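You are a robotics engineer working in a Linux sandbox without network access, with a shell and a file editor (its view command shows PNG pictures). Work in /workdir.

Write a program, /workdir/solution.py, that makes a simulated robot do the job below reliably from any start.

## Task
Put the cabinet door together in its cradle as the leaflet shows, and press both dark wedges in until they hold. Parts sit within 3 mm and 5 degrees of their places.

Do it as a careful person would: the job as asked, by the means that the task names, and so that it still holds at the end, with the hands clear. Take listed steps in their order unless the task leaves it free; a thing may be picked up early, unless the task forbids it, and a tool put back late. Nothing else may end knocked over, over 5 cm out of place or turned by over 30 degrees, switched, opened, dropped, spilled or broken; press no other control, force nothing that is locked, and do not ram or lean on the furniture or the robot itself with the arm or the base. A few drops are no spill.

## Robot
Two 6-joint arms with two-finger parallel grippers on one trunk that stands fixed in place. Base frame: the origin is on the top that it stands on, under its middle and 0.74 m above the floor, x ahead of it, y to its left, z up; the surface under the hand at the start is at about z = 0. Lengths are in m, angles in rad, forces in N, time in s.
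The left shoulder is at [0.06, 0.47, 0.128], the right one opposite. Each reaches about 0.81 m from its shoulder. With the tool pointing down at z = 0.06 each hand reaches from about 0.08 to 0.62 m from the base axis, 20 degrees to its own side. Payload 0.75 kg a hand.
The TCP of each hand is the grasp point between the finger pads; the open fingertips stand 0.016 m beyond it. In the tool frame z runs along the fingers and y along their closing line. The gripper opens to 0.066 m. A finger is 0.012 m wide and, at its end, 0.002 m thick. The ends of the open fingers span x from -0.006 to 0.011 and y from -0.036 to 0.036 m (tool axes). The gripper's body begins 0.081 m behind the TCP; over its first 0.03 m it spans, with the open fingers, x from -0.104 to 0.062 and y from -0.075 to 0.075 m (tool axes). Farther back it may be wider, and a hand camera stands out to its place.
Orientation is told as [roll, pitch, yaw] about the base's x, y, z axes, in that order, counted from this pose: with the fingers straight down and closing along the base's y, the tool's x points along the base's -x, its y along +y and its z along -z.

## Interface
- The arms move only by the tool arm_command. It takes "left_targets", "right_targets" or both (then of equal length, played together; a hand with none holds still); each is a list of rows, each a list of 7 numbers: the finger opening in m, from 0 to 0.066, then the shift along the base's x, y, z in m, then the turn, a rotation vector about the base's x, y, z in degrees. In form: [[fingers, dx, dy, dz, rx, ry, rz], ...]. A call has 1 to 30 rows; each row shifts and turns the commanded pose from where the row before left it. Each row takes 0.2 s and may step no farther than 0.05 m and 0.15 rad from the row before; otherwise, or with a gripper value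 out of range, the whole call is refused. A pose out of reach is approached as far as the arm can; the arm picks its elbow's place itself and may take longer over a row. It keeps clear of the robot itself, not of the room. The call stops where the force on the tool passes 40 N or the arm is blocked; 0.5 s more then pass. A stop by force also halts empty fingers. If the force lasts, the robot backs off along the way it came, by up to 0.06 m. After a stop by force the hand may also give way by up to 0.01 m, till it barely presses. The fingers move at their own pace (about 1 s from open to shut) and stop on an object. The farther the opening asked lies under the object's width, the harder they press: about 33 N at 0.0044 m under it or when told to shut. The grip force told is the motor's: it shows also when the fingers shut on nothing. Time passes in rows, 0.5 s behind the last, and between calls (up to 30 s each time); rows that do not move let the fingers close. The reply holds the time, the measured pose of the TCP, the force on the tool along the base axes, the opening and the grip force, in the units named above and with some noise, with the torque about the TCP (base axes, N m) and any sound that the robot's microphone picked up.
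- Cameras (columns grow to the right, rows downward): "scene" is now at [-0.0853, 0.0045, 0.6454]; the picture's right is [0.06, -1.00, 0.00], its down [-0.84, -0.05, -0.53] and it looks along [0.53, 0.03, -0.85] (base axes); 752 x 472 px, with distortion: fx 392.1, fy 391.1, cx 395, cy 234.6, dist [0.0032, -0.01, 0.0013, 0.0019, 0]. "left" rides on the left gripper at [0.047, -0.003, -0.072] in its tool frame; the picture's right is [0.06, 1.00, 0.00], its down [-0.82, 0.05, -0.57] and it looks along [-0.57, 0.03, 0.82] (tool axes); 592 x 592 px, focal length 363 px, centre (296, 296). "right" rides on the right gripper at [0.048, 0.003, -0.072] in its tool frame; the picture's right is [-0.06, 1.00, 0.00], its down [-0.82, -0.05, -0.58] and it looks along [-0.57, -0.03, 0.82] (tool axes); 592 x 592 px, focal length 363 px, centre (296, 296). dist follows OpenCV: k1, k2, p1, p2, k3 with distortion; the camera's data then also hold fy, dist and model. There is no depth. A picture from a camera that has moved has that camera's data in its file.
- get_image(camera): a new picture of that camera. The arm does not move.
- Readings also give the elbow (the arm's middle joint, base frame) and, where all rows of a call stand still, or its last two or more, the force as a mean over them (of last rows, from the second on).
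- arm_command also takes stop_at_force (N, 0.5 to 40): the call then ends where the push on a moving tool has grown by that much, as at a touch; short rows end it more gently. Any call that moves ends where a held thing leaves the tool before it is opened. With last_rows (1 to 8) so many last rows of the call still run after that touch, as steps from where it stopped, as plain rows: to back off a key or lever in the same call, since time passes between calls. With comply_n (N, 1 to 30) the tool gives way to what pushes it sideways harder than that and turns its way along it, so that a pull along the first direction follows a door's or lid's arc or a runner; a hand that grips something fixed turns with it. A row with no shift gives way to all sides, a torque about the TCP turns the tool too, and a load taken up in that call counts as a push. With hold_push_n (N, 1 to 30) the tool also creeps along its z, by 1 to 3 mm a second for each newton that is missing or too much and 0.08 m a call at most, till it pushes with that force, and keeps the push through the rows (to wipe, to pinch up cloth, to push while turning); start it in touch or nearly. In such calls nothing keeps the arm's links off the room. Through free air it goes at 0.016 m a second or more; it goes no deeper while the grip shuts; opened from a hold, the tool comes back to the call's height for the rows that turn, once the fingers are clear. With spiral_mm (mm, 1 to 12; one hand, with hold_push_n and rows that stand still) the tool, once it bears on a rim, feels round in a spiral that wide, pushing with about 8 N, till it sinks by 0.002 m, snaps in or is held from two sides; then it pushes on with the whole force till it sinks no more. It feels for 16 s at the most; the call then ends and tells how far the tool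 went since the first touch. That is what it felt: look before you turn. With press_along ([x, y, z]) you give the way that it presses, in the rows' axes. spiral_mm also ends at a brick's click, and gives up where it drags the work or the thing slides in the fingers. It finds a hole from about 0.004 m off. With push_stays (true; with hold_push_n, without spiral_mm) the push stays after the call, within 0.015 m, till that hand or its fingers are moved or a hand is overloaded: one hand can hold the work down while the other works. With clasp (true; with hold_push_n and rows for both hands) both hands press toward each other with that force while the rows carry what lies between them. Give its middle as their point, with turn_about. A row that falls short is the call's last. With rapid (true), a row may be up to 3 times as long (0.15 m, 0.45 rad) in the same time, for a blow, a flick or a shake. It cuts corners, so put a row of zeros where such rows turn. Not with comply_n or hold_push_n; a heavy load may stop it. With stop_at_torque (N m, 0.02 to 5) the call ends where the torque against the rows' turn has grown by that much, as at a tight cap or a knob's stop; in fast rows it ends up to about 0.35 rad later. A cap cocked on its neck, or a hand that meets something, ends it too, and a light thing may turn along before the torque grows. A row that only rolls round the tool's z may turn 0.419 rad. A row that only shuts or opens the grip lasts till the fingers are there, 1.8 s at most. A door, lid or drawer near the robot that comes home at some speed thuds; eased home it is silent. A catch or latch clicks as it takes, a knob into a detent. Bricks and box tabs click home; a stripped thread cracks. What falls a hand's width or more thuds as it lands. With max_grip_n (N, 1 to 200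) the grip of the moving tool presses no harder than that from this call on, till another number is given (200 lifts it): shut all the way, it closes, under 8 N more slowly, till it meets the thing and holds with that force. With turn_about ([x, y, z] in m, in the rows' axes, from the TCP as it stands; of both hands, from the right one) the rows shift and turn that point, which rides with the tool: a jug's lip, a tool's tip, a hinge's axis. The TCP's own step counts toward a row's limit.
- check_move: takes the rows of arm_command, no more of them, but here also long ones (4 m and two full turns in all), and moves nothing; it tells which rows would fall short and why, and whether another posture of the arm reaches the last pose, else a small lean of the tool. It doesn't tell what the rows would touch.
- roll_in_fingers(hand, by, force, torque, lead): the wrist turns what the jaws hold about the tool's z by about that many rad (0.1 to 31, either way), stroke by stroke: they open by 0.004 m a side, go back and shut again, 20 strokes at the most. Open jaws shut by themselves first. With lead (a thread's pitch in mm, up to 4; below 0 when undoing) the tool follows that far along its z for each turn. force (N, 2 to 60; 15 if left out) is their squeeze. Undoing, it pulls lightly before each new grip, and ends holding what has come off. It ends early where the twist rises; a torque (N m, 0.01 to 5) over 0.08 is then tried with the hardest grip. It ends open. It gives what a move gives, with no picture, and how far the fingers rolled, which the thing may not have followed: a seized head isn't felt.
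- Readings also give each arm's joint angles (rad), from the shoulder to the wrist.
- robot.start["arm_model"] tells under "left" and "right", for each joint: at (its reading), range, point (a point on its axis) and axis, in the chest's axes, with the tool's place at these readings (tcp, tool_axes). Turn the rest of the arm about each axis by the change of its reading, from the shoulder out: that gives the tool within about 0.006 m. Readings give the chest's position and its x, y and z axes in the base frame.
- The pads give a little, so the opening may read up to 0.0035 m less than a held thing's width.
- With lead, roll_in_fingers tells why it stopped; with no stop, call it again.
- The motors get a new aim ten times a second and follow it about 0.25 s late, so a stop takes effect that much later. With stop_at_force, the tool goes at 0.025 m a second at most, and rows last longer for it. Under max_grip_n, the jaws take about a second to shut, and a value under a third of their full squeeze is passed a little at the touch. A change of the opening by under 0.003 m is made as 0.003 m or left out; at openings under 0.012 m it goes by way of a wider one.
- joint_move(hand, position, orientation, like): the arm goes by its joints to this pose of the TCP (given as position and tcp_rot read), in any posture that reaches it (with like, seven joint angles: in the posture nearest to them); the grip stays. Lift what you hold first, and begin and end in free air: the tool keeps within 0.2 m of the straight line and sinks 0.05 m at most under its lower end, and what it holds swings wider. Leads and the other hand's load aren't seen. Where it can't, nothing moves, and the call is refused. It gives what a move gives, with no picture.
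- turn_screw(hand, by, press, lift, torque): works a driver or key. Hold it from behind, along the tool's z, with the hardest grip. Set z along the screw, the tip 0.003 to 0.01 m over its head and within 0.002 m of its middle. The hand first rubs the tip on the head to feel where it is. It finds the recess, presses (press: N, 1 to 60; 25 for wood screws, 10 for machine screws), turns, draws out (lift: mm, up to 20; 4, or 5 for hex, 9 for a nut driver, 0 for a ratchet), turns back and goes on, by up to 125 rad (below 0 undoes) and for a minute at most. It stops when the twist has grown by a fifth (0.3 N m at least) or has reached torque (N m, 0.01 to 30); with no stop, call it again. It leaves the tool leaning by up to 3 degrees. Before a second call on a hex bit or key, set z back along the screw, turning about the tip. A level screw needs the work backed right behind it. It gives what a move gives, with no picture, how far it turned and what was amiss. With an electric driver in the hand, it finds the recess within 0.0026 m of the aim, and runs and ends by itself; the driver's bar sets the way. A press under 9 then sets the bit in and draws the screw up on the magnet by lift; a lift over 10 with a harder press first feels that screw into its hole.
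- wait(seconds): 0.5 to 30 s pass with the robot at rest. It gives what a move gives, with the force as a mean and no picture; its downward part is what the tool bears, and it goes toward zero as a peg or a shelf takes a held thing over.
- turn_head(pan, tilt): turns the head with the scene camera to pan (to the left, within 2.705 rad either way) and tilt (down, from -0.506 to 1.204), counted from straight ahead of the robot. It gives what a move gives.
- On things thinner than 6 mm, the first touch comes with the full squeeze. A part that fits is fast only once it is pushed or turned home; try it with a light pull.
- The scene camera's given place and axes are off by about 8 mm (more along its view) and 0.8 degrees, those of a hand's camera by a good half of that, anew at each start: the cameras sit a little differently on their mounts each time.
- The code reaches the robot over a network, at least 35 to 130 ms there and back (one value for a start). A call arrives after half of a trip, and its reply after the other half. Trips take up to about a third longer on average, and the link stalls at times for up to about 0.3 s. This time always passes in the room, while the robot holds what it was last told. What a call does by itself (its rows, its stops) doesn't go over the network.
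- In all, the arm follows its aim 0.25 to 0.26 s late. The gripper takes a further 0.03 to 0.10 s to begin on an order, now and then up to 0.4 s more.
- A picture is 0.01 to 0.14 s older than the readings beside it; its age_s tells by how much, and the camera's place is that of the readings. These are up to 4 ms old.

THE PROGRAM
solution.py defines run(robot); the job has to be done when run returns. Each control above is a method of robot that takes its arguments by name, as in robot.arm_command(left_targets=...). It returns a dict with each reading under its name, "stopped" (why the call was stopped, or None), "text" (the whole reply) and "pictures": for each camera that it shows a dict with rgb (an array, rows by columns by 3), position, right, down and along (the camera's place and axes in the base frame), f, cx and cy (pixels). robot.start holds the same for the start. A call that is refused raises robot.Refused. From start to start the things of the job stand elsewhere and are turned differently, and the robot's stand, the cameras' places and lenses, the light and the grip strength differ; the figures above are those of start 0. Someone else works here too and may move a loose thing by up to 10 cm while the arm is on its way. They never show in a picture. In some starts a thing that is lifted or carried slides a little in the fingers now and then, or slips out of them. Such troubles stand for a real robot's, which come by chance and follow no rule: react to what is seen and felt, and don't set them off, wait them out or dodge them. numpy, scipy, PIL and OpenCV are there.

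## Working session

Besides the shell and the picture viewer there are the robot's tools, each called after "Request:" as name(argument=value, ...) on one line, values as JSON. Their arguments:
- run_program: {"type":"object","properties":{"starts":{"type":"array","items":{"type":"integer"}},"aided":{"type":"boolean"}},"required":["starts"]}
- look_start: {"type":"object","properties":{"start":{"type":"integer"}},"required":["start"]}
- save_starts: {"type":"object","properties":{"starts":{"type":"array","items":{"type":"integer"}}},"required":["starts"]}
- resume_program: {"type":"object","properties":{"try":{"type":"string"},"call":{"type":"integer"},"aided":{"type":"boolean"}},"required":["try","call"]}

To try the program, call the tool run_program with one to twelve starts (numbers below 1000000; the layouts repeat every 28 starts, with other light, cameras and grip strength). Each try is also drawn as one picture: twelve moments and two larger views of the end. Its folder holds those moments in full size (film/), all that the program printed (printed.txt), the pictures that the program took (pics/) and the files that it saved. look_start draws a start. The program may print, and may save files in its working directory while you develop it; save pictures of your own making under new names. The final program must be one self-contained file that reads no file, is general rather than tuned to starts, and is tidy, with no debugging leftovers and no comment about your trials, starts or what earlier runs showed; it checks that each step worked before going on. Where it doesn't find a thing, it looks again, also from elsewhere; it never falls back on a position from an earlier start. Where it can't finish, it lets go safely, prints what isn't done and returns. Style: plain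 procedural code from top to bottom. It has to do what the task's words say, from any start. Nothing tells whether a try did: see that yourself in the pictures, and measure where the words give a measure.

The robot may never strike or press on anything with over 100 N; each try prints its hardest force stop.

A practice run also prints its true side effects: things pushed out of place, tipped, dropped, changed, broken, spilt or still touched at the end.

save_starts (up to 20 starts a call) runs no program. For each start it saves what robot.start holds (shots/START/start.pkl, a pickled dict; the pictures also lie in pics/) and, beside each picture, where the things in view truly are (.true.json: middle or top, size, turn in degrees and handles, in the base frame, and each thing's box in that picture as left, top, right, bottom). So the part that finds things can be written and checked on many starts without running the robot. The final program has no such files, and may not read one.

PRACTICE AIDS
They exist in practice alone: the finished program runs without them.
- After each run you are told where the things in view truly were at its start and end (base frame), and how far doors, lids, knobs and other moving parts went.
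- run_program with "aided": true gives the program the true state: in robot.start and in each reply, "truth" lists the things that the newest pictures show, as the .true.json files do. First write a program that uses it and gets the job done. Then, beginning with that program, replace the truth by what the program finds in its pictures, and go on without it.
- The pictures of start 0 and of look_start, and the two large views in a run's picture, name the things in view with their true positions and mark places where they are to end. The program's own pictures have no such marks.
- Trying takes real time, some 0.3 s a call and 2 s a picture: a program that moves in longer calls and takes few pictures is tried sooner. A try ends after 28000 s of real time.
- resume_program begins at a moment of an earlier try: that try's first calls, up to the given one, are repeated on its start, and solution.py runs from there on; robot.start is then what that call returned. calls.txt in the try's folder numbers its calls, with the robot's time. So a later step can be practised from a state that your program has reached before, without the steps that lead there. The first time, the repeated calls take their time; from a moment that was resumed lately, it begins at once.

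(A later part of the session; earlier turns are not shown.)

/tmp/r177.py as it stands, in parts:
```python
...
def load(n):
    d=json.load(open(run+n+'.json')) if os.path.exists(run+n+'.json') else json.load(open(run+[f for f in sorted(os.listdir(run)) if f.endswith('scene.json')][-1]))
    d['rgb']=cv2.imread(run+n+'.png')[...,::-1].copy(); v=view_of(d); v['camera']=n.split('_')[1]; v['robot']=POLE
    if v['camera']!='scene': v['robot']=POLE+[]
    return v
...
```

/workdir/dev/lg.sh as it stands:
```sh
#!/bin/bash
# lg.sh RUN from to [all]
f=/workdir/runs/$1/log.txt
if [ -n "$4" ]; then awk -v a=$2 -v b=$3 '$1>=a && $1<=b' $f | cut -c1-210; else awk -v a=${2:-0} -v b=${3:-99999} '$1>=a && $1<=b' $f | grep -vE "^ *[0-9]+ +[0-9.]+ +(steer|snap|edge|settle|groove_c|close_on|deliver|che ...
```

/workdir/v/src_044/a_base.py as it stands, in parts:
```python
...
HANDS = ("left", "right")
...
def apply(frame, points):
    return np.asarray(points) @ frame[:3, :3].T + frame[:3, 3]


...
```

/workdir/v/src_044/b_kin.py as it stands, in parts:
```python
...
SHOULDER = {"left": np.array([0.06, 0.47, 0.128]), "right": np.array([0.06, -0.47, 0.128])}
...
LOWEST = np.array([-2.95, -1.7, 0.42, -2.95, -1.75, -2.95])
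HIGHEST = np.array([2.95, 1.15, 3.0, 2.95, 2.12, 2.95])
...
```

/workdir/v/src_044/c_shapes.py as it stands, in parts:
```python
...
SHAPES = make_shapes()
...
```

```bash
cd /workdir; cat src/g_find.py; cat dev/z_debug.py
```

```text
# ---------------------------------------------------------------- finding the work

ABOVE_ALL, ABOVE_PARTS = 0.27, 0.12         # how high the hands keep while things are not yet found
LOOSE = {"leaflet": "leaflet", "upper stile": "upper stile", "rail 1": "rail", "rail 2": "rail", "rail 3": "rail"}


def lens_of(view):
    return {key: view[key] for key in ("focus", "centre", "size")}


def begin(robot):
    job = {"robot": robot, "rng": np.random.default_rng(0), "things": {}, "arms": {}, "floor": ABOVE_ALL,
           "pressed": None, "scene": None, "table": {camera: [] for camera in ("scene", *HANDS)},
           "scene lens": lens_of(view_of(robot.start["pictures"]["scene"]))}
    for hand in HANDS:
        view = view_of(robot.start["pictures"][hand])
        arm = {"hand": hand, "errors": NO_ERRORS, "doubt": np.diag(ERROR_SPREAD ** 2), "sightings": [],
               "opening": OPEN, "held": None, "lens": lens_of(view), "failed": []}
        read_arm(arm, robot.start)
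        arm["mount"] = inverse(tool_of(arm)) @ view["pose"]
        arm["lead"] = sag(arm, arm["joints"])
        arm["aim"] = arm["joints"] + arm["lead"]
        job["arms"][hand] = arm
    return job


def stock_of(rack, frame):
    """The panels or wedges that belong in this rack, with their poses there."""
    return {name: frame @ shift(*offset) for name, (holder, offset) in STOCK.items() if holder == rack}


def jig_things(frame):
    """The cradle at this pose, with its racks and what stands in them."""
    things = {name: {"kind": name, "pose": frame @ shift(*offset), "state": "fixed"} for name, offset in JIG.items()}
    for rack in RACKS:
        for name, place in stock_of(rack, things[rack]["pose"]).items():
            things[name] = {"kind": name.split()[0], "pose": place, "state": "loose"}
    return things


def fit_jig(job, view, frame, count):
    """Fits a view to the first count things of the jig. Gives how well they match, and the camera's pose in the jig."""
    bodies = bodies_of({"things": jig_things(frame)})
    fixed, stock = bodies[:count], bodies[len(JIG):] * (count == len(JIG))
    found = {"pose": view["pose"]}
    for doubt in (spread_of(0.012, 0.025), spread_of(0.004, 0.008)):
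        found = fit_camera(view, fixed, stock, found["pose"], doubt, job["rng"])
    for _ in range(4 if found["support"] > 0.6 else 0):
        doubt = np.linalg.inv(found["weight"] / 20 + np.linalg.inv(spread_of(0.01, 0.02)))
        found = fit_camera(view, fixed, stock, found["pose"], doubt, job["rng"])
    return found["support"] * (found["count"] > 30 * count), inverse(frame) @ found["pose"]


def gone(job, name, view):
    """Whether the bare table shows where this thing should be."""
    thing = job["things"][name]
    points = apply(thing["pose"], SHAPES[thing["kind"]]["skin"])
    points = points[showing(view, points, bodies_of(job, name))]
    return len(points) > 30 and (off_colour(view, colours_at(view, project(view, points)[0]), TABLE) <= 0).mean() > 0.3


def find_jig(job):
    """Takes the arms aside and finds the cradle with the scene camera, and the racks if they stand beside it."""
    for arm in job["arms"].values():
        bend = max(0.9 - arm["joints"][2], 0)
        if arm["joints"][1] > PARKED[1]:
            swing(job, arm, arm["joints"] + [0, -0.3 - 0.55 * bend, bend, 0, -0.45 * bend, 0])
    for arm in job["arms"].values():
        park(job, arm)
    for names, (pan, tilt) in itertools.product((JIG, CRADLE), ((0, 1.0), (0.1, 0.92), (-0.1, 1.08), (0, 0.96))):
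        call(job, "turn_head", pan=pan, tilt=tilt)
        view, = pictures(job, "scene")
        fits = [fit_jig(job, view, frame, len(names)) for kind in ("cradle", "racks")
                for frame, _ in likely_poses([view], SHAPES[kind], [], True, 3, job["rng"])]
        support, camera = max(fits, key=lambda fit: fit[0], default=(0, None))
        if support > 0.6:
            break
    else:
        raise RuntimeError("the cradle can't be found")
    told = view["pose"] @ inverse(camera)
    job["jig"] = pose(about(2, np.arctan2(told[1, 0], told[0, 0])), (told[0, 3], told[1, 3], 0))
    view["pose"] = job["jig"] @ camera
    job["scene"] = view["pose"], spread_of(0.001, 0.002)
    things = job["things"] = jig_things(job["jig"])
    for rack in RACKS:
        if rack not in names or gone(job, rack, view):
            for name in (rack, *stock_of(rack, pose())):
                things[name]["state"] = "lost"
    things.update({name: {"kind": kind, "state": "lost"} for name, kind in LOOSE.items()})
    for thing in things.values():
        thing.update(misses=0, moves=0, tries=0, pushes=0, puts=0, fast=False, tumbled=False)
    return True


def jig_points(job):
    """Points on the tops of the cradle and the racks."""
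    tops = []
    for name in fixtures(job):
        points = skin_of(job["things"][name])[:10]
        tops.append(np.c_[points[:, :2], np.full(10, SHAPES[name]["high"][2] + 0.001)])
    return np.vstack(tops)


def survey(job):
    """Calibrates each arm from a number of viewpoints, then finds the loose things in those pictures."""
    views = pictures(job, "scene")
    for arm in job["arms"].values():
        def news(view, joints):
            slope = camera_model(arm, joints)[1]
            unsure = np.linalg.solve(spread_of(0.001, 0.003), slope @ arm["doubt"] @ slope.T)
            return 0.08 * np.linalg.slogdet(np.eye(6) + unsure)[1]

        for attempt in range(14):
            if len(arm["sightings"]) < 6 or attempt < 2:
                views += look_at(job, arm, jig_points(job), (0.36, 0.55), news)
        park(job, arm)
        if len(arm["sightings"]) < 6:
            raise RuntimeError(f"the {arm['hand']} hand's camera doesn't make out the cradle")
    search(job, [view for view in views if view.get("fitted")])
    return True


def in_slot(thing):
    """Whether the part stands in the slot that it was meant for."""
    if "seat" not in thing:
        return False
    change = difference(inverse(thing["seat"]) @ thing["pose"], pose())
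    return (length(change[:2]) < 0.006 and -0.004 < change[2] < FITS[thing["kind"]]["rims"][0] - 0.002
            and length(change[3:]) < 0.25)


def recall(job, name, views):
    """Looks for a lost thing in the slot that it was meant for and where it last stood. Gives True if it is there."""
    thing = job["things"][name]
    shape, others = SHAPES[thing["kind"]], bodies_of(job, name)
    guesses = [thing["pose"]] if "pose" in thing else []
    if "seat" in thing and any(np.allclose(seat, thing["seat"]) for seat in seats_for(job, thing["kind"])):
        guesses = [thing["seat"] @ shift(z=height) for height in (0, *FITS[thing["kind"]]["rims"])] + guesses
    for guess in guesses:
        chosen = clearest([view for view in views if view.get("fitted")], (shape, guess), others, 3)
        found = {"pose": guess, "support": 0}
        for doubt in (spread_of(0.004, 0.03), spread_of(0.001, 0.01)) if chosen else ():
            found = fit_body(chosen, shape, others, found["pose"], doubt, job["rng"])
        there = {**thing, "pose": found["pose"]}
        sunk = "seat" in thing and astray(there) < 0.01 and height_of(there).mean() < -0.004
        adrift = thing["kind"] == "wedge" and not in_slot(there) and not resting(shape, found["pose"][None], others)[0]
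        if found["support"] > 0.6 and not sunk and not adrift:
            thing["pose"] = found["pose"]
            puzzling = thing["kind"] == "wedge" and thing["misses"] > 1
            thing["state"] = "placed" if in_slot(thing) and not puzzling else "loose"
            return True
    return False


def search(job, views):
    """Looks round, from more and more places, until all lost things are found."""
    rng = job["rng"]
    spots = np.c_[rng.uniform(TABLE_AREA[0] + 0.1, TABLE_AREA[1] - 0.08, (60, 2)), np.full(60, 0.01)]
    for attempt in range(14):
        hint = None
        for name, thing in sorted(job["things"].items(), key=lambda item: item[0] != "leaflet"):
            if thing["state"] != "lost" or recall(job, name, views):
                continue
            kind = LOOSE.get(name, thing["kind"])
            shape, card = SHAPES[kind], kind == "leaflet"
            found = find(views, shape, bodies_of(job), rng, card or name in RACKS)
            support, score = (found["support"], found["score"]) if found else (0, 0)
            if support < (0.3 if card else 0.55) or support + score < (0.7 if card else 1.38):
                hint = found and apply(found["pose"], shape["skin"][:40])
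                break
            if "pose" in thing and length(found["pose"][:3, 3] - thing["pose"][:3, 3]) > 0.015:
                thing["misses"] = 0
            thing.update(kind=kind, pose=found["pose"], state="loose")
            thing["tumbled"] |= found["pose"][2, 2] < 0.9
            for part, place in stock_of(name, found["pose"]).items():
                if job["things"][part]["state"] == "lost":
                    job["things"][part]["pose"] = place
        else:
            job["floor"] = 0.0
            return
        job["floor"] = ABOVE_ALL if card else ABOVE_PARTS
        if hint is None or attempt % 3 == 2:
            seen = sum(showing(view, spots, bodies_of(job)) for view in views) + rng.random(len(spots))
            hint = spots[seen.argmin()] + rng.normal(size=(30, 3)) * [0.05, 0.05, 0]
        arm = job["arms"]["left" if hint[:, 1].mean() + rng.normal() * 0.1 > 0 else "right"]
        views = views + look_at(job, arm, hint, (0.22, 0.45), new_angle(views, hint.mean(0)))
        park(job, arm)
    raise RuntimeError(f"the {thing['kind']} can't be found")


def new_angle(views, point):
    """A liking for viewpoints from which the point has not been seen yet."""
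    ways = np.array([unit(view["pose"][:3, 3] - point) for view in views])
    return lambda view, joints: min(np.linalg.norm(ways - unit(view["pose"][:3, 3] - point), axis=1).min(), 0.8)


def lose(job, name):
    job["things"][name]["state"] = "lost"
    raise RuntimeError(f"the {job['things'][name]['kind']} is not where it was")


def check_loose(job):
    """Sees with the scene camera whether the things still are where they were. If not, finds them and gives True."""
    for arm in job["arms"].values():
        park(job, arm)
    view, = pictures(job, "scene")
    for name, thing in job["things"].items():
        if thing["state"] in ("loose", "placed") and thing["kind"] != "wedge" and gone(job, name, view):
            thing["state"] = "lost"
    lost = [thing for thing in job["things"].values() if thing["state"] == "lost"]
    if lost:
        search(job, [view] + look_round(job, lost[0]))
    return bool(lost)


def look_round(job, thing):
    """A picture from each hand of the place round a lost thing."""
    job["floor"] = ABOVE_ALL if thing["kind"] == "leaflet" else ABOVE_PARTS
    around = thing["pose"][:3, 3] * [1, 1, 0] + job["rng"].normal(size=(40, 3)) * [0.08, 0.08, 0]
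    if thing["kind"] == "wedge":
        around[::2] = skin_of(thing)[::2]
    views = []
    for arm in job["arms"].values():
        views += look_at(job, arm, around, (0.25, 0.45), lambda view, joints: 0)
        park(job, arm)
    return views



# ================= debug layer =================
import pickle,time,traceback,sys,warnings
np.set_printoptions(precision=2,suppress=True,linewidth=220)
LOG=open('log.txt','w');DB={'n':0,'clock':0,'depth':0,'views':[],'calls':[],'job':None,'t0':time.time(),'truth':None}
def log(*a): print('%4d %6.1f'%(DB['n'],DB['clock']),' '*DB['depth'],*a,file=LOG,flush=True)
def mm(d): return '[%s|%s]'%(' '.join('%.1f'%x for x in d[:3]*1000),' '.join('%.1f'%x for x in np.degrees(d[3:])))
class Wrap:
    def __init__(s,r): s.r=r;s.start=r.start;s.Refused=r.Refused
    def __getattr__(s,k):
        def f(**a):
            DB['n']+=1
            try: rep=getattr(s.r,k)(**a)
            except s.Refused as e: DB['n']-=1;log('REFUSED',k,str(e)[:200]);raise
            DB['clock']=rep.get('clock',DB['clock'])
            if rep.get('truth'): DB['truth']=rep['truth']
            if k!='get_image':
                DB['calls'].append((DB['n'],k,a,{x:y for x,y in rep.items() if x not in('pictures','text','truth')},{h:(m['aim'].copy(),m['lead'].copy()) for h,m in DB['job']['arms'].items()} if DB['job'] else None))
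                if rep['stopped']: log('STOPPED',k,rep['stopped'])
                t=[l for l in rep['text'].split('\n') if any(w in l.lower() for w in ('sound','heard','click','thud','short'))]
                if t: log('TEXT',' '.join(t)[:200])
            return rep
        return f
def traced(name,show=lambda *a,**k:'',after=None,check=False):
    f=globals()[name]
    def g(*a,**k):
        if check: checkpoint(name)
        log(name,show(*a,**k));DB['depth']+=1
        try:
            r=f(*a,**k)
            if after: log('->',after(r,*a,**k))
            return r
        except RuntimeError as e: raise
        finally: DB['depth']-=1
    globals()[name]=g
def checkpoint(name):
    job=DB['job'];pickle.dump({k:v for k,v in job.items() if k!='robot'},open('ck_%04d.pkl'%DB['n'],'wb'));dump()
def dump(): pickle.dump({'views':DB['views'],'calls':DB['calls']},open('log.pkl','wb'))
NAME={id(s):k for k,s in SHAPES.items()}
_fit_camera,_snap,_fit_body,_begin,_run=fit_camera,snap,fit_body,begin,run
def fit_camera(view,fixed,others,start,doubt,rng):
    r=_fit_camera(view,fixed,others,start,doubt,rng);DB['cam']='s%.2f n%d %s'%(r['support'],r['count'],mm(difference(r['pose'],start)));return r
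def snap(job,camera):
    DB['cam']='';v=_snap(job,camera);v['n']=DB['n'];log('snap',camera,DB['cam'],'' if v.get('fitted') else 'UNFIT')
    DB['views'].append({**{k:x for k,x in v.items() if k not in('image','robot')},'camera':camera,'robot':[(NAME[id(s)],T) for s,T in v['robot']],'things':{k:dict(t) for k,t in job['things'].items()}});return v
def fit_body(views,shape,others,start,doubt,rng):
    r=_fit_body(views,shape,others,start,doubt,rng);DB.setdefault('fits',[]).append((views[0].get('n'),r['support'],r['worth'],r['count']));return r
_refit=refit
def refit(job,name,groups,doubt):
    DB['fits']=[];t=job['things'][name];b=t['pose'];r=_refit(job,name,groups,doubt);views=sum(groups,[])
    log('refit',name,r,' '.join('%d:s%.2f w%.2f n%d'%max([f for f in DB['fits'] if f[0]==g[0]['n']],key=lambda f:f[1]+f[2]) for g in groups if g),'moved',mm(difference(t['pose'],b)),('seat '+mm(difference(inverse(t['seat'])@t['pose'],pose()))) if 'seat' in t else t['pose'][:3,3]*1000)
    for v in DB['views'][-4:]:
        if v['n'] in [u['n'] for u in views]: v['things'][name]=dict(t)
    return r
def begin(robot):
    if RESUME:
        job=pickle.load(open(RESUME,'rb'));job.setdefault('pressed',None);[a.setdefault('failed',[]) for a in job['arms'].values()];[t.setdefault(k,0) for t in job['things'].values() for k in('tries','misses','moves','pushes','puts','fast','tumbled')];job['robot']=robot;DB['n']=int(RESUME[-8:-4])
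        globals().update(find_jig=lambda j:True,survey=lambda j:True)
    else: job=_begin(robot)
    DB['job']=job;return job
def desc(g): return 'cl%s ap%s pin%s'%('xyz'[np.abs(g[:3,1]).argmax()],np.round(g[:3,2],1),np.round(apply(g,PINCH)*1000).astype(int))
traced('find_jig',after=lambda r,job:job['jig'][:2,3]*1000);traced('survey',after=lambda r,job:[a['errors']*1000 for a in job['arms'].values()])
traced('find',lambda v,s,*a:NAME[id(s)],lambda r,*a:r and 'score %.2f s%.2f w%.2f n%d %s'%(r['score'],r['support'],r['worth'],r['count'],r['pose'][:3,3]*1000))
traced('take_one',lambda job,n,**k:n);traced('deliver');traced('set_down')
traced('pick',lambda job,n,p:'%s %s %s cost %.1f'%(n,p['arm']['hand'],desc(p['grasp']),p['cost']))
traced('hand_over',lambda job,g,p:'to %s %s'%(p['arm']['hand'],desc(p['grasp'])))
traced('close_on',after=lambda r,job,n,p:'width %.4f'%p['arm']['width'])
traced('put',lambda job,a,p:'%s %s seat %s cost %.1f'%(a['held'],a['hand'],p['seat'][:3,3]*1000,p['cost']))
traced('push_home',lambda job,n:n);traced('lower');traced('check_placed')
traced('groove_contrast',after=lambda r,*a:r)
traced('settle',after=lambda r,*a,**k:'%.1f'%(r*1000))
_steer,_press=steer,press
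def steer(job,arm,goal,*a,**k):
    b=difference(goal,tool_of(arm));_steer(job,arm,goal,*a,**k);log('steer',arm['hand'][0],mm(b),'miss',mm(difference(tool_of(arm),goal)),'F',arm['force'].round(0))
_edge=edge_toward
def edge_toward(job,arm,goal,pts,*a):
    e=lambda:((apply(tool_of(arm),pts)-apply(goal,pts))*1000).round(1).tolist();b=e();r=_edge(job,arm,goal,pts,*a)
    if r: log('edge',b,'->',e(),'F',arm['force'].round(0))
    return r
traced('wiggle',lambda j,a,t,h,r:'%.1f'%(h*1000),lambda r,j,a,t,*x:height_of(t)*1000)
def press(job,arm,p,f):
    b=tool_of(arm);_press(job,arm,p,f);log('press [%.0f]'%f,'moved',mm(difference(tool_of(arm),b)),'F',arm['force'].round(0),'off',((apply(tool_of(arm),FINGERTIP)-apply(p,FINGERTIP))*1000).round(1))
_build=build_door
class Done(Exception): pass
def build_door(job):
    checkpoint('fit')
    if STOP_AFTER and seated(job['things'][STOP_AFTER]): raise Done
    try: return _build(job)
    except RuntimeError as e:
        DB['troubles']=DB.get('troubles',0)+1;log('TROUBLE',e)
        if DB['troubles']>TROUBLES: print('stop:',e);raise Done
        raise
def truth_near(T):
    t=min(DB['truth'] or [],key=lambda t:length(t['centre']-T[:3,3]),default=None)
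    return t and 'truth %s %s tilt %.0f yaw %.0f'%(t['name'],np.round((t['centre']-T[:3,3])*1000,1),t['tilt'],t['yaw'])
traced('find',lambda *a:'',lambda r,*a:r and truth_near(r['pose']))
traced('feel_down',after=lambda r,job,arm,*a:apply(tool_of(arm),FINGERTIP)*1000)
traced('recall',lambda job,n,v:n,lambda r,job,n,v:r and job['things'][n]['state'])
traced('drag',lambda job,n:n);traced('scoop',lambda job,n,p:'%s %s %s cost %.1f open %.3f'%(n,p['arm']['hand'],desc(p['grasp']),p['cost'],p['opening']),lambda r,job,n,p:p['arm']['width'])
def drop_now(job):
    arm=[a for a in job['arms'].values() if a['held']][0];log('TEST DROP');arm['opening']=.066
    try: send(job,arm,[arm['aim']])
    except RuntimeError: pass
    n=arm['held']
    if n: arm['held']=None;job['things'][n].update(state='lost',tumbled=True)
    raise RuntimeError('test drop')
_pick=pick
def pick(job,name,plan):
    _pick(job,name,plan)
    if name in DROP:
        d=DROP.pop(name);arm=plan['arm']
        steer(job,arm,shift(z=d[2])@tool_of(arm));steer(job,arm,shift(*d[:2])@tool_of(arm)@turn(x=d[3]));drop_now(job)
import os
START=int(os.getcwd().split('start')[-1]) if 'start' in os.getcwd() else 0
if RANDOM:
    _r=np.random.default_rng(START);PLAN={n:(_r.uniform(2,11) if _r.random()<.85 else _r.uniform(11,30)) for n in _r.choice(sum(STEPS,[]),min(RANDOM,8),replace=False,p=np.array([1,1,1,2,2,3,2,2])/14)}
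    if RANDOM==9: PLAN={n:_r.uniform(2,11) for n in STEPS[3]}
    log('PLAN',PLAN);_close,_swing,_send=close_on,swing,send
    def close_on(job,name,plan):
        _close(job,name,plan)
        if name in PLAN: DB['drop']=(name,DB['clock']+PLAN.pop(name)-.5)
    def due(arm,ahead): return arm['held'] and DB.get('drop') and DB['drop'][0]==arm['held'] and DB['clock']+ahead>=DB['drop'][1]
    def swing(job,arm,goal,splits=0):
        if due(arm,3):
            DB['drop']=None;_swing(job,arm,arm['joints']+_r.uniform(.1,1)*(goal-arm['joints']));drop_now(job)
        return _swing(job,arm,goal,splits)
    def send(job,arm,aims):
        if due(arm,0): DB['drop']=None;drop_now(job)
        return _send(job,arm,aims)
if START in WRONG:
    RACKS.update({1:{'panel rack':(-0.1,-0.42)},2:{'wedge block':(-.1,.25)},3:{'panel rack':(0.2,0.3),'wedge block':(-.1,.25),'rail rack':(0.2,-.35)}}[WRONG[START]]);JIG.update(RACKS)
traced('plan_tweeze',lambda j,n:n,lambda r,*a:r and 'w%.0f o%.0f cost %.1f'%(r['width']*1000,r['opening']*1000,r['cost']))
traced('pass_rim',lambda j,a,w,r:r,lambda r,*a:r)
traced('comes_free',after=lambda r,*a:r)
if START in DEAF:
    _call=call
    def call(job,control,**a):
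        p=job['pressed']
        if p and p is job['things'].get(DEAF[START]): job['pressed']=None
        return _call(job,control,**a)
def run(robot):
    try: _run(Wrap(robot))
    except Done: pass
    except Exception: traceback.print_exc(file=LOG);print(traceback.format_exc()[-600:])
    checkpoint('end');log('end');print('calls',DB['n'],'clock %.0f real %.0f cpu %.0f'%(DB['clock'],time.time()-DB['t0'],time.process_time()))
```

```bash
cd /workdir; export OMP_NUM_THREADS=1 OPENBLAS_NUM_THREADS=1; cat dev/lib.py; grep -n "TROUBLE" runs/048_start244/log.txt | head -20; ls runs/048_start244/ck_* | tr '\n' ' '; echo; grep -n "TROUBLE\|STOPPED" runs/048_start241/log.txt | head; ls runs/048_start241/ck_* | tr '\n' ' '; echo; grep -n "TROUBLE" runs/048_start238/log.txt | head -30;  ls runs/048_start238/ck_* | sed 's/.*ck_//' | tr '\n' ' '
```

```text
import sys,pickle,glob,json,time,os
SRC=sorted(glob.glob('/workdir/src/[a-z]_*.py'))
for f in SRC: exec(compile(open(f).read(),f,'exec'),globals())
np.set_printoptions(precision=3,suppress=True,linewidth=200)
def grid(ims,cols,path='/workdir/v/a.png',scale=1):
    h=max(i.shape[0] for i in ims);w=max(i.shape[1] for i in ims);rows=(len(ims)+cols-1)//cols
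    o=np.zeros((rows*h,cols*w,3),np.uint8)
    for k,i in enumerate(ims): o[k//cols*h:k//cols*h+i.shape[0],k%cols*w:k%cols*w+i.shape[1]]=i
    cv2.imwrite(path,cv2.resize(o,None,fx=scale,fy=scale,interpolation=cv2.INTER_AREA)[...,::-1])
def truth_of(st): return json.load(open(f'/workdir/shots/{st}/pics/000_scene.true.json'))['things']
def cradle_of(truth):
    low=[t for t in truth if t['name']=='lower stile']
    c=low[0]['centre'] if low else np.round(np.mean([t['centre'] for t in truth if 'panel' in t['name']],0)-[.051,-.33,0],3)
    return shift(c[0],c[1])
def true_bodies(truth):
    C=cradle_of(truth);b={k:(SHAPES[k],C@shift(*v)) for k,v in JIG.items()}
    for i,t in enumerate(truth):
        k={'upper stile':'upper stile','end rail':'rail','middle rail':'rail','raised panel':'panel','dark wedge':'wedge','door leaflet':'leaflet'}.get(t['name'])
        R=rotation([0,0,np.radians(t['yaw']+90)])@rotation([0,np.radians(t['tilt'] if t['tilt']>5 else 0),0]);c=list(t['centre'])
        if k=='leaflet': c[2]=0
        if k: b[k+str(i)]=(SHAPES[k],pose(R,c))
    return b
def outline(im,C,f,c,bodies,col=(0,255,0)):
    for sh,T in bodies:
        for s in sh['solids']:
            X=apply(inverse(C)@T,s)
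            if (X[:,2]<.005).any(): continue
            cv2.polylines(im,[cv2.convexHull(np.clip((X[:,:2]/X[:,2:]*f+c),-3000,3000).astype(np.int32))],True,col,1)
    return im
def dots(view,bodies,numbers,scale=1):
    im=cv2.resize(np.clip(view['image'],0,255).astype(np.uint8),None,fx=scale,fy=scale,interpolation=cv2.INTER_CUBIC);s=edge_samples(view,bodies,numbers,2)
    if len(s['points']):
        o,w=edges_near(view,s,4)
        for uv,g in zip(s['pixels'],((np.abs(o)<1)&(w>.2)).any(1)): cv2.circle(im,tuple(int(round(x)) for x in (uv+.5)*scale-.5),0 if scale<2 else 1,(0,255,0) if g else (255,0,255),-1)
    return im
188: 207  272.3  TROUBLE test drop
282: 303  392.4  TROUBLE the left arm can't follow a straight line here
284: 303  392.4  TROUBLE the left arm can't follow a straight line here
286: 303  392.4  TROUBLE the left arm can't follow a straight line here
288: 303  392.4  TROUBLE the left arm can't follow a straight line here
290: 303  392.4  TROUBLE the left arm can't follow a straight line here
292: 303  392.4  TROUBLE the left arm can't follow a straight line here
294: 303  392.4  TROUBLE the left arm can't follow a straight line here
296: 304  393.6  TROUBLE the left arm can't follow a straight line here
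509: 539  654.6  TROUBLE test drop
runs/048_start244/ck_0061.pkl runs/048_start244/ck_0084.pkl runs/048_start244/ck_0094.pkl runs/048_start244/ck_0117.pkl runs/048_start244/ck_0176.pkl runs/048_start244/ck_0204.pkl runs/048_start244/ck_0207.pkl runs/048_start244/ck_0246.pkl runs/048_start244/ck_0303.pkl runs/048_start244/ck_0304.pkl runs/048_start244/ck_0345.pkl runs/048_start244/ck_0421.pkl runs/048_start244/ck_0449.pkl runs/048_start244/ck_0509.pkl runs/048_start244/ck_0538.pkl runs/048_start244/ck_0539.pkl runs/048_start244/ck_0578.pkl runs/048_start244/ck_0679.pkl runs/048_start244/ck_0708.pkl runs/048_start244/ck_0746.pkl runs/048_start244/ck_0771.pkl runs/048_start244/ck_0806.pkl runs/048_start244/ck_0827.pkl runs/048_start244/ck_0867.pkl runs/048_start244/ck_0897.pkl runs/048_start244/ck_0924.pkl runs/048_start244/ck_0958.pkl runs/048_start244/ck_0984.pkl runs/048_start244/ck_0991.pkl 
89:  99  146.4  TROUBLE the rail has shifted
363: 389  468.9  TROUBLE test drop
401: 438  535.5    STOPPED arm_command stopped in row 5 (right hand): the force on the tool passed its limit at 46 N (the readings are from after the stop); the commanded pose is now the measured one
402: 438  535.5  TROUBLE a move was stopped: stopped in row 5 (right hand): the force on the tool passed its limit at 46 N (the readings are from after the stop); the commanded pose is now the measured one
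420: 457  558.9    STOPPED arm_command stopped in row 1 (right hand): the force on the tool passed its limit at 53 N (the readings are from after the stop); the commanded pose is now the measured one
421: 457  558.9  TROUBLE a move was stopped: stopped in row 1 (right hand): the force on the tool passed its limit at 53 N (the readings are from after the stop); the commanded pose is now the measured one
701: 751  869.0  TROUBLE test drop
815: 883 1033.4  TROUBLE the fingers did not get hold of the wedge
825: 896 1055.2  TROUBLE the wedge has shifted
runs/048_start241/ck_0057.pkl runs/048_start241/ck_0079.pkl runs/048_start241/ck_0089.pkl runs/048_start241/ck_0099.pkl runs/048_start241/ck_0123.pkl runs/048_start241/ck_0199.pkl runs/048_start241/ck_0227.pkl runs/048_start241/ck_0285.pkl runs/048_start241/ck_0312.pkl runs/048_start241/ck_0358.pkl runs/048_start241/ck_0386.pkl runs/048_start241/ck_0389.pkl runs/048_start241/ck_0422.pkl runs/048_start241/ck_0438.pkl runs/048_start241/ck_0458.pkl runs/048_start241/ck_0482.pkl runs/048_start241/ck_0539.pkl runs/048_start241/ck_0569.pkl runs/048_start241/ck_0658.pkl runs/048_start241/ck_0686.pkl runs/048_start241/ck_0723.pkl runs/048_start241/ck_0749.pkl runs/048_start241/ck_0751.pkl runs/048_start241/ck_0787.pkl runs/048_start241/ck_0823.pkl runs/048_start241/ck_0848.pkl runs/048_start241/ck_0883.pkl runs/048_start241/ck_0896.pkl runs/048_start241/ck_0944.pkl runs/048_start241/ck_0976.pkl runs/048_start241/ck_1023.pkl runs/048_start241/ck_1048.pkl runs/048_start241/ck_1054.pkl 
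412: 460  523.7  TROUBLE test drop
557: 663  788.4  TROUBLE the panel lies where the fingers can't take it
566: 677  805.4  TROUBLE the panel lies where the fingers can't take it
575: 691  824.9  TROUBLE the panel lies where the fingers can't take it
584: 705  841.5  TROUBLE the panel lies where the fingers can't take it
593: 719  857.9  TROUBLE the panel lies where the fingers can't take it
602: 735  876.1  TROUBLE the panel lies where the fingers can't take it
611: 749  893.7  TROUBLE the panel lies where the fingers can't take it
620: 763  910.9  TROUBLE the panel lies where the fingers can't take it
709: 882 1073.0  TROUBLE the panel lies where the fingers can't take it
718: 896 1089.8  TROUBLE the panel lies where the fingers can't take it
761: 949 1150.7  TROUBLE the panel is not where it was
774: 966 1177.5  TROUBLE the panel lies where the fingers can't take it
783: 980 1195.8  TROUBLE the panel lies where the fingers can't take it
792: 994 1213.4  TROUBLE the panel lies where the fingers can't take it
801:1008 1230.2  TROUBLE the panel lies where the fingers can't take it
810:1022 1247.6  TROUBLE the panel lies where the fingers can't take it
819:1036 1265.1  TROUBLE the panel lies where the fingers can't take it
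863:1093 1338.3  TROUBLE the panel lies where the fingers can't take it
872:1107 1356.7  TROUBLE the panel lies where the fingers can't take it
881:1121 1373.3  TROUBLE the panel lies where the fingers can't take it
890:1139 1394.3  TROUBLE the panel lies where the fingers can't take it
899:1153 1411.5  TROUBLE the panel lies where the fingers can't take it
908:1167 1428.0  TROUBLE the panel lies where the fingers can't take it
917:1181 1445.5  TROUBLE the panel lies where the fingers can't take it
926:1197 1465.2  TROUBLE the panel lies where the fingers can't take it
935:1211 1482.0  TROUBLE the panel lies where the fingers can't take it
944:1225 1499.0  TROUBLE the panel lies where the fingers can't take it
953:1239 1516.3  TROUBLE the panel lies where the fingers can't take it
962:1254 1536.1  TROUBLE the panel lies where the fingers can't take it
0055.pkl 0076.pkl 0121.pkl 0150.pkl 0196.pkl 0224.pkl 0310.pkl 0340.pkl 0398.pkl 0427.pkl 0460.pkl 0496.pkl 0526.pkl 0557.pkl 0585.pkl 0616.pkl 0646.pkl 0663.pkl 0677.pkl 0691.pkl 0705.pkl 0719.pkl 0735.pkl 0749.pkl 0763.pkl 0787.pkl 0802.pkl 0833.pkl 0865.pkl 0882.pkl 0896.pkl 0918.pkl 0949.pkl 0966.pkl 0980.pkl 0994.pkl 1008.pkl 1022.pkl 1036.pkl 1060.pkl 1077.pkl 1093.pkl 1107.pkl 1121.pkl 1139.pkl 1153.pkl 1167.pkl 1181.pkl 1197.pkl 1211.pkl 1225.pkl 1239.pkl 1254.pkl 
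```

```bash
cd /workdir; export OMP_NUM_THREADS=1 OPENBLAS_NUM_THREADS=1; cat > dev/t244.py <<'E'
exec(open('/workdir/dev/lib.py').read())
job=pickle.load(open('runs/048_start244/ck_0303.pkl','rb'))
a=job['arms']['left'];print(a['joints'],LOWEST,HIGHEST)
E
python dev/t244.py; dev/lg.sh 048_start244 246 306 a | head -70; dev/lg.sh 048_start241 386 482 a | cut -c1-190
```

```text
[ 0.678  0.532  1.359  0.609  2.107 -2.473] [-2.95 -1.7   0.42 -2.95 -1.75 -2.95] [2.95 1.15 3.   2.95 2.12 2.95]
 246  320.6    snap left s0.81 n24 [0.8 -0.8 0.9|0.0 0.0 -0.0] UNFIT
 246  320.6    refit rail 2 1 245:s0.73 w0.48 n27 246:s0.91 w0.59 n101 moved [-0.3 -0.1 -1.7|0.5 0.3 0.5] [181.23  65.7   71.4 ]
 246  320.6  deliver 
 253  330.3   snap scene s0.95 n203 [0.0 -0.0 -0.0|-0.0 -0.0 0.0] 
 253  330.3   refit rail 2 1 253:s0.82 w0.51 n52 moved [1.4 -0.3 -0.0|-0.4 -0.5 -0.1] [129.35  89.35 436.83]
 253  330.3   groove_contrast 
 253  330.3    -> 0.6283879
 257  336.3   snap scene s0.93 n219 [-0.0 0.0 -0.0|-0.0 0.0 0.0] 
 257  336.3   refit rail 2 1 257:s0.84 w0.59 n42 moved [0.4 0.1 1.6|-0.4 0.1 -0.5] [161.23 127.99 385.21]
 257  336.3   groove_contrast 
 257  336.3    -> -0.0055372715
 257  336.3   put rail 2 left seat [260.91 180.56 117.  ] cost 0.5
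 265  349.5    snap right s0.94 n299 [0.5 0.0 0.7|-0.1 0.0 0.0] 
 267  350.9    snap left s0.00 n0 [0.0 0.0 0.0|0.0 0.0 0.0] UNFIT
 269  352.2    snap scene s0.93 n179 [-0.0 -0.0 -0.0|-0.0 0.0 0.0] 
 269  352.2    refit rail 2 1 267:s0.78 w0.75 n20 265:s0.87 w0.59 n205 moved [0.3 -1.2 -1.2|0.2 0.5 0.9] seat [-1.4 0.5 56.2|-0.2 0.1 1.1]
 269  352.2    settle 
 270  353.9     steer l [-1.3 0.3 -8.2|-0.2 0.1 -1.1] miss [0.4 0.4 -0.0|0.1 0.1 0.1] F [ 1. -0. -0.]
 271  354.9     edge [[0.1, 0.6, -0.0]] -> [[-0.0, 0.4, -1.1]] F [-0. -1.  0.]
 272  355.9     edge [[-0.0, 0.4, -1.1]] -> [[0.0, 0.5, -1.7]] F [ 3. -4. -1.]
 273  356.9     edge [[0.0, 0.5, -1.7]] -> [[-0.1, 0.5, -1.5]] F [ 2. -2. -2.]
 274  358.0     edge [[-0.1, 0.5, -1.5]] -> [[0.2, 1.1, -0.4]] F [ 3. -2. -2.]
 275  359.0     edge [[0.2, 1.1, -0.4]] -> [[-0.3, -0.3, 0.4]] F [ 3. -2. -1.]
 275  359.0     -> 0.4
 277  360.1    snap right s0.95 n296 [-0.2 0.1 0.5|-0.0 0.1 -0.0] 
 278  360.1    snap scene s0.93 n177 [-0.0 0.0 0.0|-0.0 -0.0 0.0] 
 278  360.1    refit rail 2 1 277:s0.82 w0.60 n199 moved [1.1 -0.1 -0.0|-0.2 -0.7 1.4] seat [-0.7 -0.1 48.3|0.6 0.8 1.2]
 278  360.1    settle 
 279  362.0     edge [[2.2, -1.0, 0.3]] -> [[-0.4, -0.7, -0.1]] F [ 0. -1. -2.]
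 280  363.1     edge [[-0.4, -0.7, -0.1]] -> [[-0.6, -0.1, -0.7]] F [1. 0. 0.]
 281  364.1     edge [[-0.6, -0.1, -0.7]] -> [[-0.2, 1.9, -1.7]] F [-1.  0.  0.]
 282  365.1     edge [[-0.2, 1.9, -1.7]] -> [[-0.8, 1.2, -1.5]] F [ 1. -0. -1.]
 283  366.1     edge [[-0.8, 1.2, -1.5]] -> [[-0.8, 0.5, -1.5]] F [ 2. -1. -2.]
 283  366.1     -> 1.1
 285  367.2    snap right s0.95 n297 [-0.2 0.2 0.5|-0.0 0.0 0.0] 
 286  367.2    snap scene s0.93 n177 [-0.0 -0.0 0.0|-0.0 -0.0 0.0] 
 286  367.2    refit rail 2 1 285:s0.93 w0.63 n154 moved [0.8 0.3 0.0|-0.1 0.3 -0.5] seat [0.1 -2.2 46.6|0.9 -0.1 -0.6]
 286  367.2    lower 
 287  369.2     edge [[-0.4, 0.5, 5.0]] -> [[-0.0, -1.4, -0.5]] F [-1.  0.  1.]
 288  370.2     edge [[-0.0, -1.4, 5.0]] -> [[0.1, -1.3, 3.9]] F [ 2. -0.  4.]
 288  370.2     wiggle 36.2
 289  374.4      -> [35.16]
 291  375.6    snap right s0.96 n299 [-0.1 0.2 0.5|-0.0 0.0 0.0] 
 292  375.6    snap scene s0.93 n177 [-0.0 0.0 -0.0|-0.0 0.0 0.0] 
 292  375.6    refit rail 2 1 291:s0.88 w0.61 n186 moved [-0.7 -0.8 0.4|0.1 -0.9 1.0] seat [1.0 0.0 35.7|-0.2 0.7 0.9]
 292  375.6    lower 
 293  377.5     edge [[0.4, 0.3, 5.0]] -> [[0.4, 0.2, 4.5]] F [-3.  1.  3.]
 293  377.5     wiggle 30.7
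 294  381.8      -> [33.86]
 296  382.9    snap right s0.94 n297 [-0.3 0.2 0.5|-0.1 0.0 0.1] 
 297  382.9    snap scene s0.94 n177 [0.0 0.0 0.0|-0.0 -0.0 0.0] 
 297  382.9    refit rail 2 1 296:s0.82 w0.60 n191 moved [-0.4 0.1 0.4|-0.3 -0.4 1.2] seat [0.7 -0.5 34.1|0.4 0.0 1.4]
 297  382.9    lower 
 298  384.9     edge [[-0.7, -0.3, 5.0]] -> [[-0.6, -0.7, 4.8]] F [-2.  1. 11.]
 298  384.9     wiggle 29.1
 299  389.2      -> [33.26]
 301  390.3    snap right s0.98 n297 [-0.3 0.2 0.5|-0.1 -0.0 0.1] 
 302  390.3    snap scene s0.93 n177 [-0.0 0.0 0.0|-0.0 -0.0 -0.0] 
 302  390.3    refit rail 2 1 301:s0.85 w0.60 n152 moved [0.2 -0.1 -0.0|-0.3 -0.6 1.2] seat [0.2 -0.1 33.0|0.6 0.0 1.3]
 302  390.3    lower 
 303  392.4     edge [[-0.1, -1.0, 5.0]] -> [[-0.2, -1.1, 4.4]] F [-2.  2.  8.]
 303  392.4     wiggle 28.0
 303  392.4  TROUBLE the left arm can't follow a straight line here
 303  392.4  deliver 
 303  392.4  TROUBLE the left arm can't follow a straight line here
 303  392.4  deliver 
 303  392.4  TROUBLE the left arm can't follow a straight line here
 303  392.4  deliver 
 303  392.4  TROUBLE the left arm can't follow a straight line here
 303  392.4  deliver 
 386  464.6    snap right s0.93 n131 [0.2 0.2 -0.1|-0.0 -0.1 0.1] 
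 386  464.6    refit panel 1 1 385:s0.91 w0.44 n44 386:s0.86 w0.49 n48 moved [0.1 0.6 -0.8|0.1 0.5 0.1] [ 325.64 -407.24  137.46]
 386  464.6  deliver 
 386  464.6   put panel 1 right seat [ 307.58 -151.35  116.  ] cost 0.0
 388  467.5    TEST DROP
 389  468.9    TEXT heard: thud
 389  468.9  TROUBLE test drop
 392  471.9  snap scene s0.90 n243 [-0.0 -0.0 0.0|0.0 0.0 -0.0] 
 398  478.6  snap left s0.97 n171 [1.0 0.0 0.2|0.1 0.1 -0.0] 
 405  486.8  snap right s0.62 n334 [-0.2 -0.2 -0.4|0.0 -0.0 0.0] 
 406  488.8  recall panel 1
 406  488.8   -> False
 406  488.8  find 
 406  488.8   find panel
 406  488.8    -> score 0.82 s0.44 w0.29 n171 [ 363.64 -356.75  117.82]
 406  488.8   -> None
 409  495.7  snap right s0.86 n316 [-0.2 -0.4 -0.4|-0.0 -0.0 -0.0] 
 410  497.3  recall panel 1
 410  497.3   -> placed
 412  498.7  snap scene s0.90 n236 [-0.0 -0.0 0.0|0.0 0.0 -0.0] 
 416  503.3  snap left s0.81 n229 [0.5 -0.1 0.0|-0.0 -0.0 -0.1] 
 421  509.6  snap right s0.83 n289 [-0.1 0.1 -0.2|0.0 -0.0 -0.1] 
 422  511.6  recall panel 1
 422  511.6   -> False
 422  511.6  find 
 422  511.6   find panel
 422  511.6    -> score 0.77 s0.86 w0.41 n188 [ 369.74 -361.89  111.13]
 422  511.6   -> None
 424  517.3  snap scene s0.96 n230 [0.0 -0.0 0.0|0.0 -0.0 0.0] 
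 424  517.3  take_one ['panel 1', 'panel 2']
 424  517.3   scoop panel 1 right clx ap[ 0.  0. -1.] pin[ 0 -2 32] cost -1.3 open 0.035
 428  523.8    snap scene s0.95 n230 [0.0 -0.0 0.0|-0.0 0.0 0.0] 
 429  523.8    snap right s0.75 n228 [-0.3 0.0 -0.2|0.0 -0.0 0.0] 
 429  523.8    refit panel 1 1 428:s0.86 w0.46 n74 429:s0.92 w0.40 n100 moved [0.1 0.1 0.1|0.1 0.0 0.0] seat [60.4 -211.0 -4.8|0.1 25.9 0.0]
 429  523.8    settle 
 430  526.2     steer r [30.4 1.7 -19.9|-0.1 0.6 -0.1] miss [-1.8 1.9 -1.3|-0.0 0.0 0.2] F [-3. -1. -1.]
 431  527.2     edge [[-1.8, 1.9, -1.3]] -> [[0.6, -0.0, 2.1]] F [ 1. -0. -1.]
 432  528.2     edge [[0.6, -0.0, 2.1]] -> [[-0.0, -0.8, 0.9]] F [-1. -0. -0.]
 433  529.1     edge [[-0.0, -0.8, 0.9]] -> [[0.2, -0.6, -0.3]] F [-2. -0.  0.]
 434  530.1     edge [[0.2, -0.6, -0.3]] -> [[0.3, -0.7, -0.6]] F [-1. -1.  0.]
 435  531.1     edge [[0.3, -0.7, -0.6]] -> [[0.5, -0.2, -0.6]] F [-1. -1.  1.]
 435  531.1     -> 0.8
 436  532.9    steer r [-26.7 0.1 -53.4|-0.2 -0.2 0.0] miss [0.9 0.7 1.2|0.3 -0.3 -0.2] F [4. 0. 0.]
 437  533.8    steer r [-0.8 -0.7 -3.2|-0.3 0.3 0.2] miss [-0.0 1.2 -0.3|-0.2 0.1 0.1] F [-3. -0.  4.]
 438  535.5    STOPPED arm_command stopped in row 5 (right hand): the force on the tool passed its limit at 46 N (the readings are from after the stop); the commanded pose is now the measure
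 438  535.5  TROUBLE a move was stopped: stopped in row 5 (right hand): the force on the tool passed its limit at 46 N (the readings are from after the stop); the commanded pose is now the m
 442  540.8  snap scene s0.96 n230 [0.0 -0.0 -0.0|0.0 0.0 -0.0] 
 442  540.8  take_one ['panel 1', 'panel 2']
 442  540.8   scoop panel 1 right clx ap[ 0.  0. -1.] pin[ 0  2 32] cost -1.3 open 0.066
 446  546.6    snap scene s0.97 n230 [0.0 -0.0 0.0|0.0 0.0 0.0] 
 447  546.6    snap right s0.85 n314 [-0.1 -0.0 0.1|0.0 -0.0 -0.0] 
 447  546.6    refit panel 1 1 446:s0.91 w0.48 n71 447:s0.86 w0.39 n114 moved [0.4 0.0 0.3|-0.1 -0.5 -0.1] seat [60.8 -211.0 -4.5|0.1 25.4 -0.1]
 447  546.6    settle 
 448  549.0     steer r [30.3 1.9 -19.2|-0.3 -0.0 0.4] miss [-1.1 0.3 -1.8|-0.2 0.3 -0.1] F [-2. -0. -1.]
 449  550.0     edge [[-1.2, 0.3, -1.8]] -> [[0.8, 0.1, 1.4]] F [ 0.  1. -2.]
 450  551.0     edge [[0.8, 0.1, 1.4]] -> [[0.4, -0.3, -0.3]] F [-3. -1. -0.]
 451  552.0     edge [[0.4, -0.3, -0.3]] -> [[0.2, -0.5, -0.2]] F [-1. -1. -1.]
 452  553.0     edge [[0.2, -0.5, -0.2]] -> [[0.2, -0.4, -0.1]] F [-2. -1. -1.]
 453  554.0     edge [[0.2, -0.4, -0.1]] -> [[0.3, -0.3, 0.0]] F [-1. -1. -1.]
 453  554.0     -> 0.4
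 454  556.0    steer r [-26.0 0.2 -54.2|0.0 -0.0 -0.0] miss [0.6 1.1 2.8|-0.1 -0.3 0.2] F [2. 2. 0.]
 455  556.7    steer r [-0.5 -1.1 -4.8|0.1 0.3 -0.2] miss [-1.0 1.4 0.5|0.2 -0.0 0.2] F [0. 1. 1.]
 456  558.1    steer r [-32.0 -1.6 -0.6|-0.2 0.0 -0.2] miss [19.7 -2.7 3.1|0.6 -3.3 -0.2] F [33.  7. -7.]
 457  558.9    STOPPED arm_command stopped in row 1 (right hand): the force on the tool passed its limit at 53 N (the readings are from after the stop); the commanded pose is now the measure
 457  558.9  TROUBLE a move was stopped: stopped in row 1 (right hand): the force on the tool passed its limit at 53 N (the readings are from after the stop); the commanded pose is now the m
 462  564.5  snap scene s0.96 n230 [0.0 -0.0 0.0|0.0 0.0 -0.0] 
 462  564.5  take_one ['panel 1', 'panel 2']
 462  564.5   scoop panel 1 right clx ap[ 0.  0. -1.] pin[ 0  2 32] cost -0.7 open 0.035
 466  570.4    snap scene s0.97 n230 [0.0 -0.0 0.0|0.0 -0.0 0.0] 
 467  570.4    snap right s0.83 n255 [-0.1 -0.1 0.1|-0.0 0.0 -0.1] 
 467  570.4    refit panel 1 1 466:s0.87 w0.46 n74 467:s0.94 w0.40 n87 moved [0.5 -0.0 0.5|-0.1 -0.6 -0.1] seat [61.4 -211.0 -4.0|0.0 24.8 -0.2]
 467  570.4    settle 
 468  572.8     steer r [30.2 2.3 -18.6|-0.4 -0.1 0.6] miss [-0.8 -0.4 -0.4|-0.1 0.1 0.3] F [-3. -1. -1.]
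 469  573.8     edge [[-0.8, -0.4, -0.4]] -> [[0.4, -0.1, -0.6]] F [-2. -2. -0.]
 470  574.7     edge [[0.4, -0.1, -0.6]] -> [[0.8, -0.3, 0.0]] F [ 0.  0. -1.]
 471  575.7     edge [[0.8, -0.3, 0.0]] -> [[-0.2, -0.6, 1.1]] F [ 0.  0. -2.]
 472  576.7     edge [[-0.2, -0.6, 1.1]] -> [[0.1, 1.3, 0.3]] F [-2. -1. -0.]
 473  577.7     edge [[0.1, 1.3, 0.3]] -> [[-1.5, 1.3, -0.6]] F [-3. -1. -2.]
 473  577.7     -> 2.1
 474  579.5    steer r [-23.7 -1.5 -53.8|0.2 -0.5 0.2] miss [0.9 -0.9 1.3|-0.2 -0.6 0.0] F [3. 1. 1.]
 475  580.2    steer r [-0.7 0.9 -3.3|0.2 0.6 -0.0] miss [0.0 0.4 0.7|0.2 -0.4 -0.2] F [-2.  0.  3.]
 476  582.3    steer r [-48.5 -0.6 -2.3|-0.2 0.4 0.2] miss [0.9 -0.5 2.0|0.0 -0.6 -0.0] F [2. 0. 1.]
 479  586.7    steer r [-0.8 0.9 63.3|0.1 0.5 0.0] miss [-0.5 -0.9 -0.4|-0.1 -0.1 0.1] F [-1.  0. -4.]
 481  587.8    snap right s0.71 n204 [0.1 -0.2 -0.1|0.0 -0.0 0.0] 
 482  587.8    snap scene s0.97 n234 [0.0 -0.0 -0.0|0.0 0.0 0.0] 
 482  587.8    refit panel 1 1 481:s0.79 w0.50 n100 482:s0.84 w0.44 n41 moved [-1.3 0.7 14.7|0.2 1.1 0.2] seat [26.4 -210.4 65.8|0.1 -3.1 0.1]
 482  587.8    -> 0.0153
 482  587.8  deliver 
 482  587.8   put panel 1 right seat [ 307.58 -151.35  116.  ] cost 0.4
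```

```bash
cd /workdir; export OMP_NUM_THREADS=1 OPENBLAS_NUM_THREADS=1; cat > dev/t238.py <<'E'
exec(open('/workdir/dev/lib.py').read())
job=pickle.load(open('runs/048_start238/ck_0496.pkl','rb'))
im=np.full((800,800,3),255,np.uint8)
def px(p): return np.c_[400-p[:,1]*700,750-p[:,0]*700].astype(np.int32)
for n,t in job['things'].items():
    print(n,t['state'],t['pose'][:3,3],t['pose'][:3,1],t['moves'])
    for s in SHAPES[t['kind']]['solids']: cv2.polylines(im,[cv2.convexHull(px(apply(t['pose'],s)))],True,(0,0,0),1)
for h in HANDS: cv2.circle(im,tuple(px(SHOULDER[h][None])[0].tolist()),40,(255,0,0))
cv2.imwrite('v/a.png',im)
E
python dev/t238.py; grep -n "TABLE_AREA\|def on_table" -A2 src/c_shapes.py src/d_see.py | head -30
```

```text
cradle fixed [ 0.319 -0.066  0.   ] [-0.003  1.     0.   ] 0
lower stile fixed [ 0.319 -0.066  0.   ] [-0.003  1.     0.   ] 0
rail rack fixed [0.338 0.234 0.   ] [-0.003  1.     0.   ] 0
panel rack fixed [ 0.37  -0.396  0.   ] [-0.003  1.     0.   ] 0
wedge block fixed [ 0.255 -0.376  0.   ] [-0.003  1.     0.   ] 0
panel 1 placed [ 0.319 -0.141  0.116] [0.    1.    0.007] 0
panel 2 lost [ 0.438 -0.217  0.008] [ 0.037  0.999 -0.001] 1
wedge 1 loose [ 0.255 -0.354  0.028] [-0.003  1.     0.   ] 0
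wedge 2 loose [ 0.255 -0.398  0.028] [-0.003  1.     0.   ] 0
leaflet loose [ 0.614 -0.172  0.005] [-0.303  0.953  0.001] 0
upper stile loose [ 0.211 -0.107  0.022] [ 0.2  -0.98 -0.  ] 0
rail 1 placed [0.319 0.083 0.117] [ 0.003 -1.     0.003] 0
rail 2 placed [ 0.319 -0.217  0.117] [-0.005  1.     0.001] 0
rail 3 placed [ 0.319 -0.067  0.117] [-0.003  1.     0.001] 0
src/c_shapes.py:4:TABLE_AREA = np.array([[-0.12, -0.57], [0.74, 0.59]])
src/c_shapes.py-5-
src/c_shapes.py-6-PITCH = 0.15            # from one mortise to the next
--
src/c_shapes.py:17:def on_table(points, margin=0.0):
src/c_shapes.py:18:    return ((points[:, :2] > TABLE_AREA[0] + margin) & (points[:, :2] < TABLE_AREA[1] - margin)).all(1)
src/c_shapes.py-19-
src/c_shapes.py-20-
```

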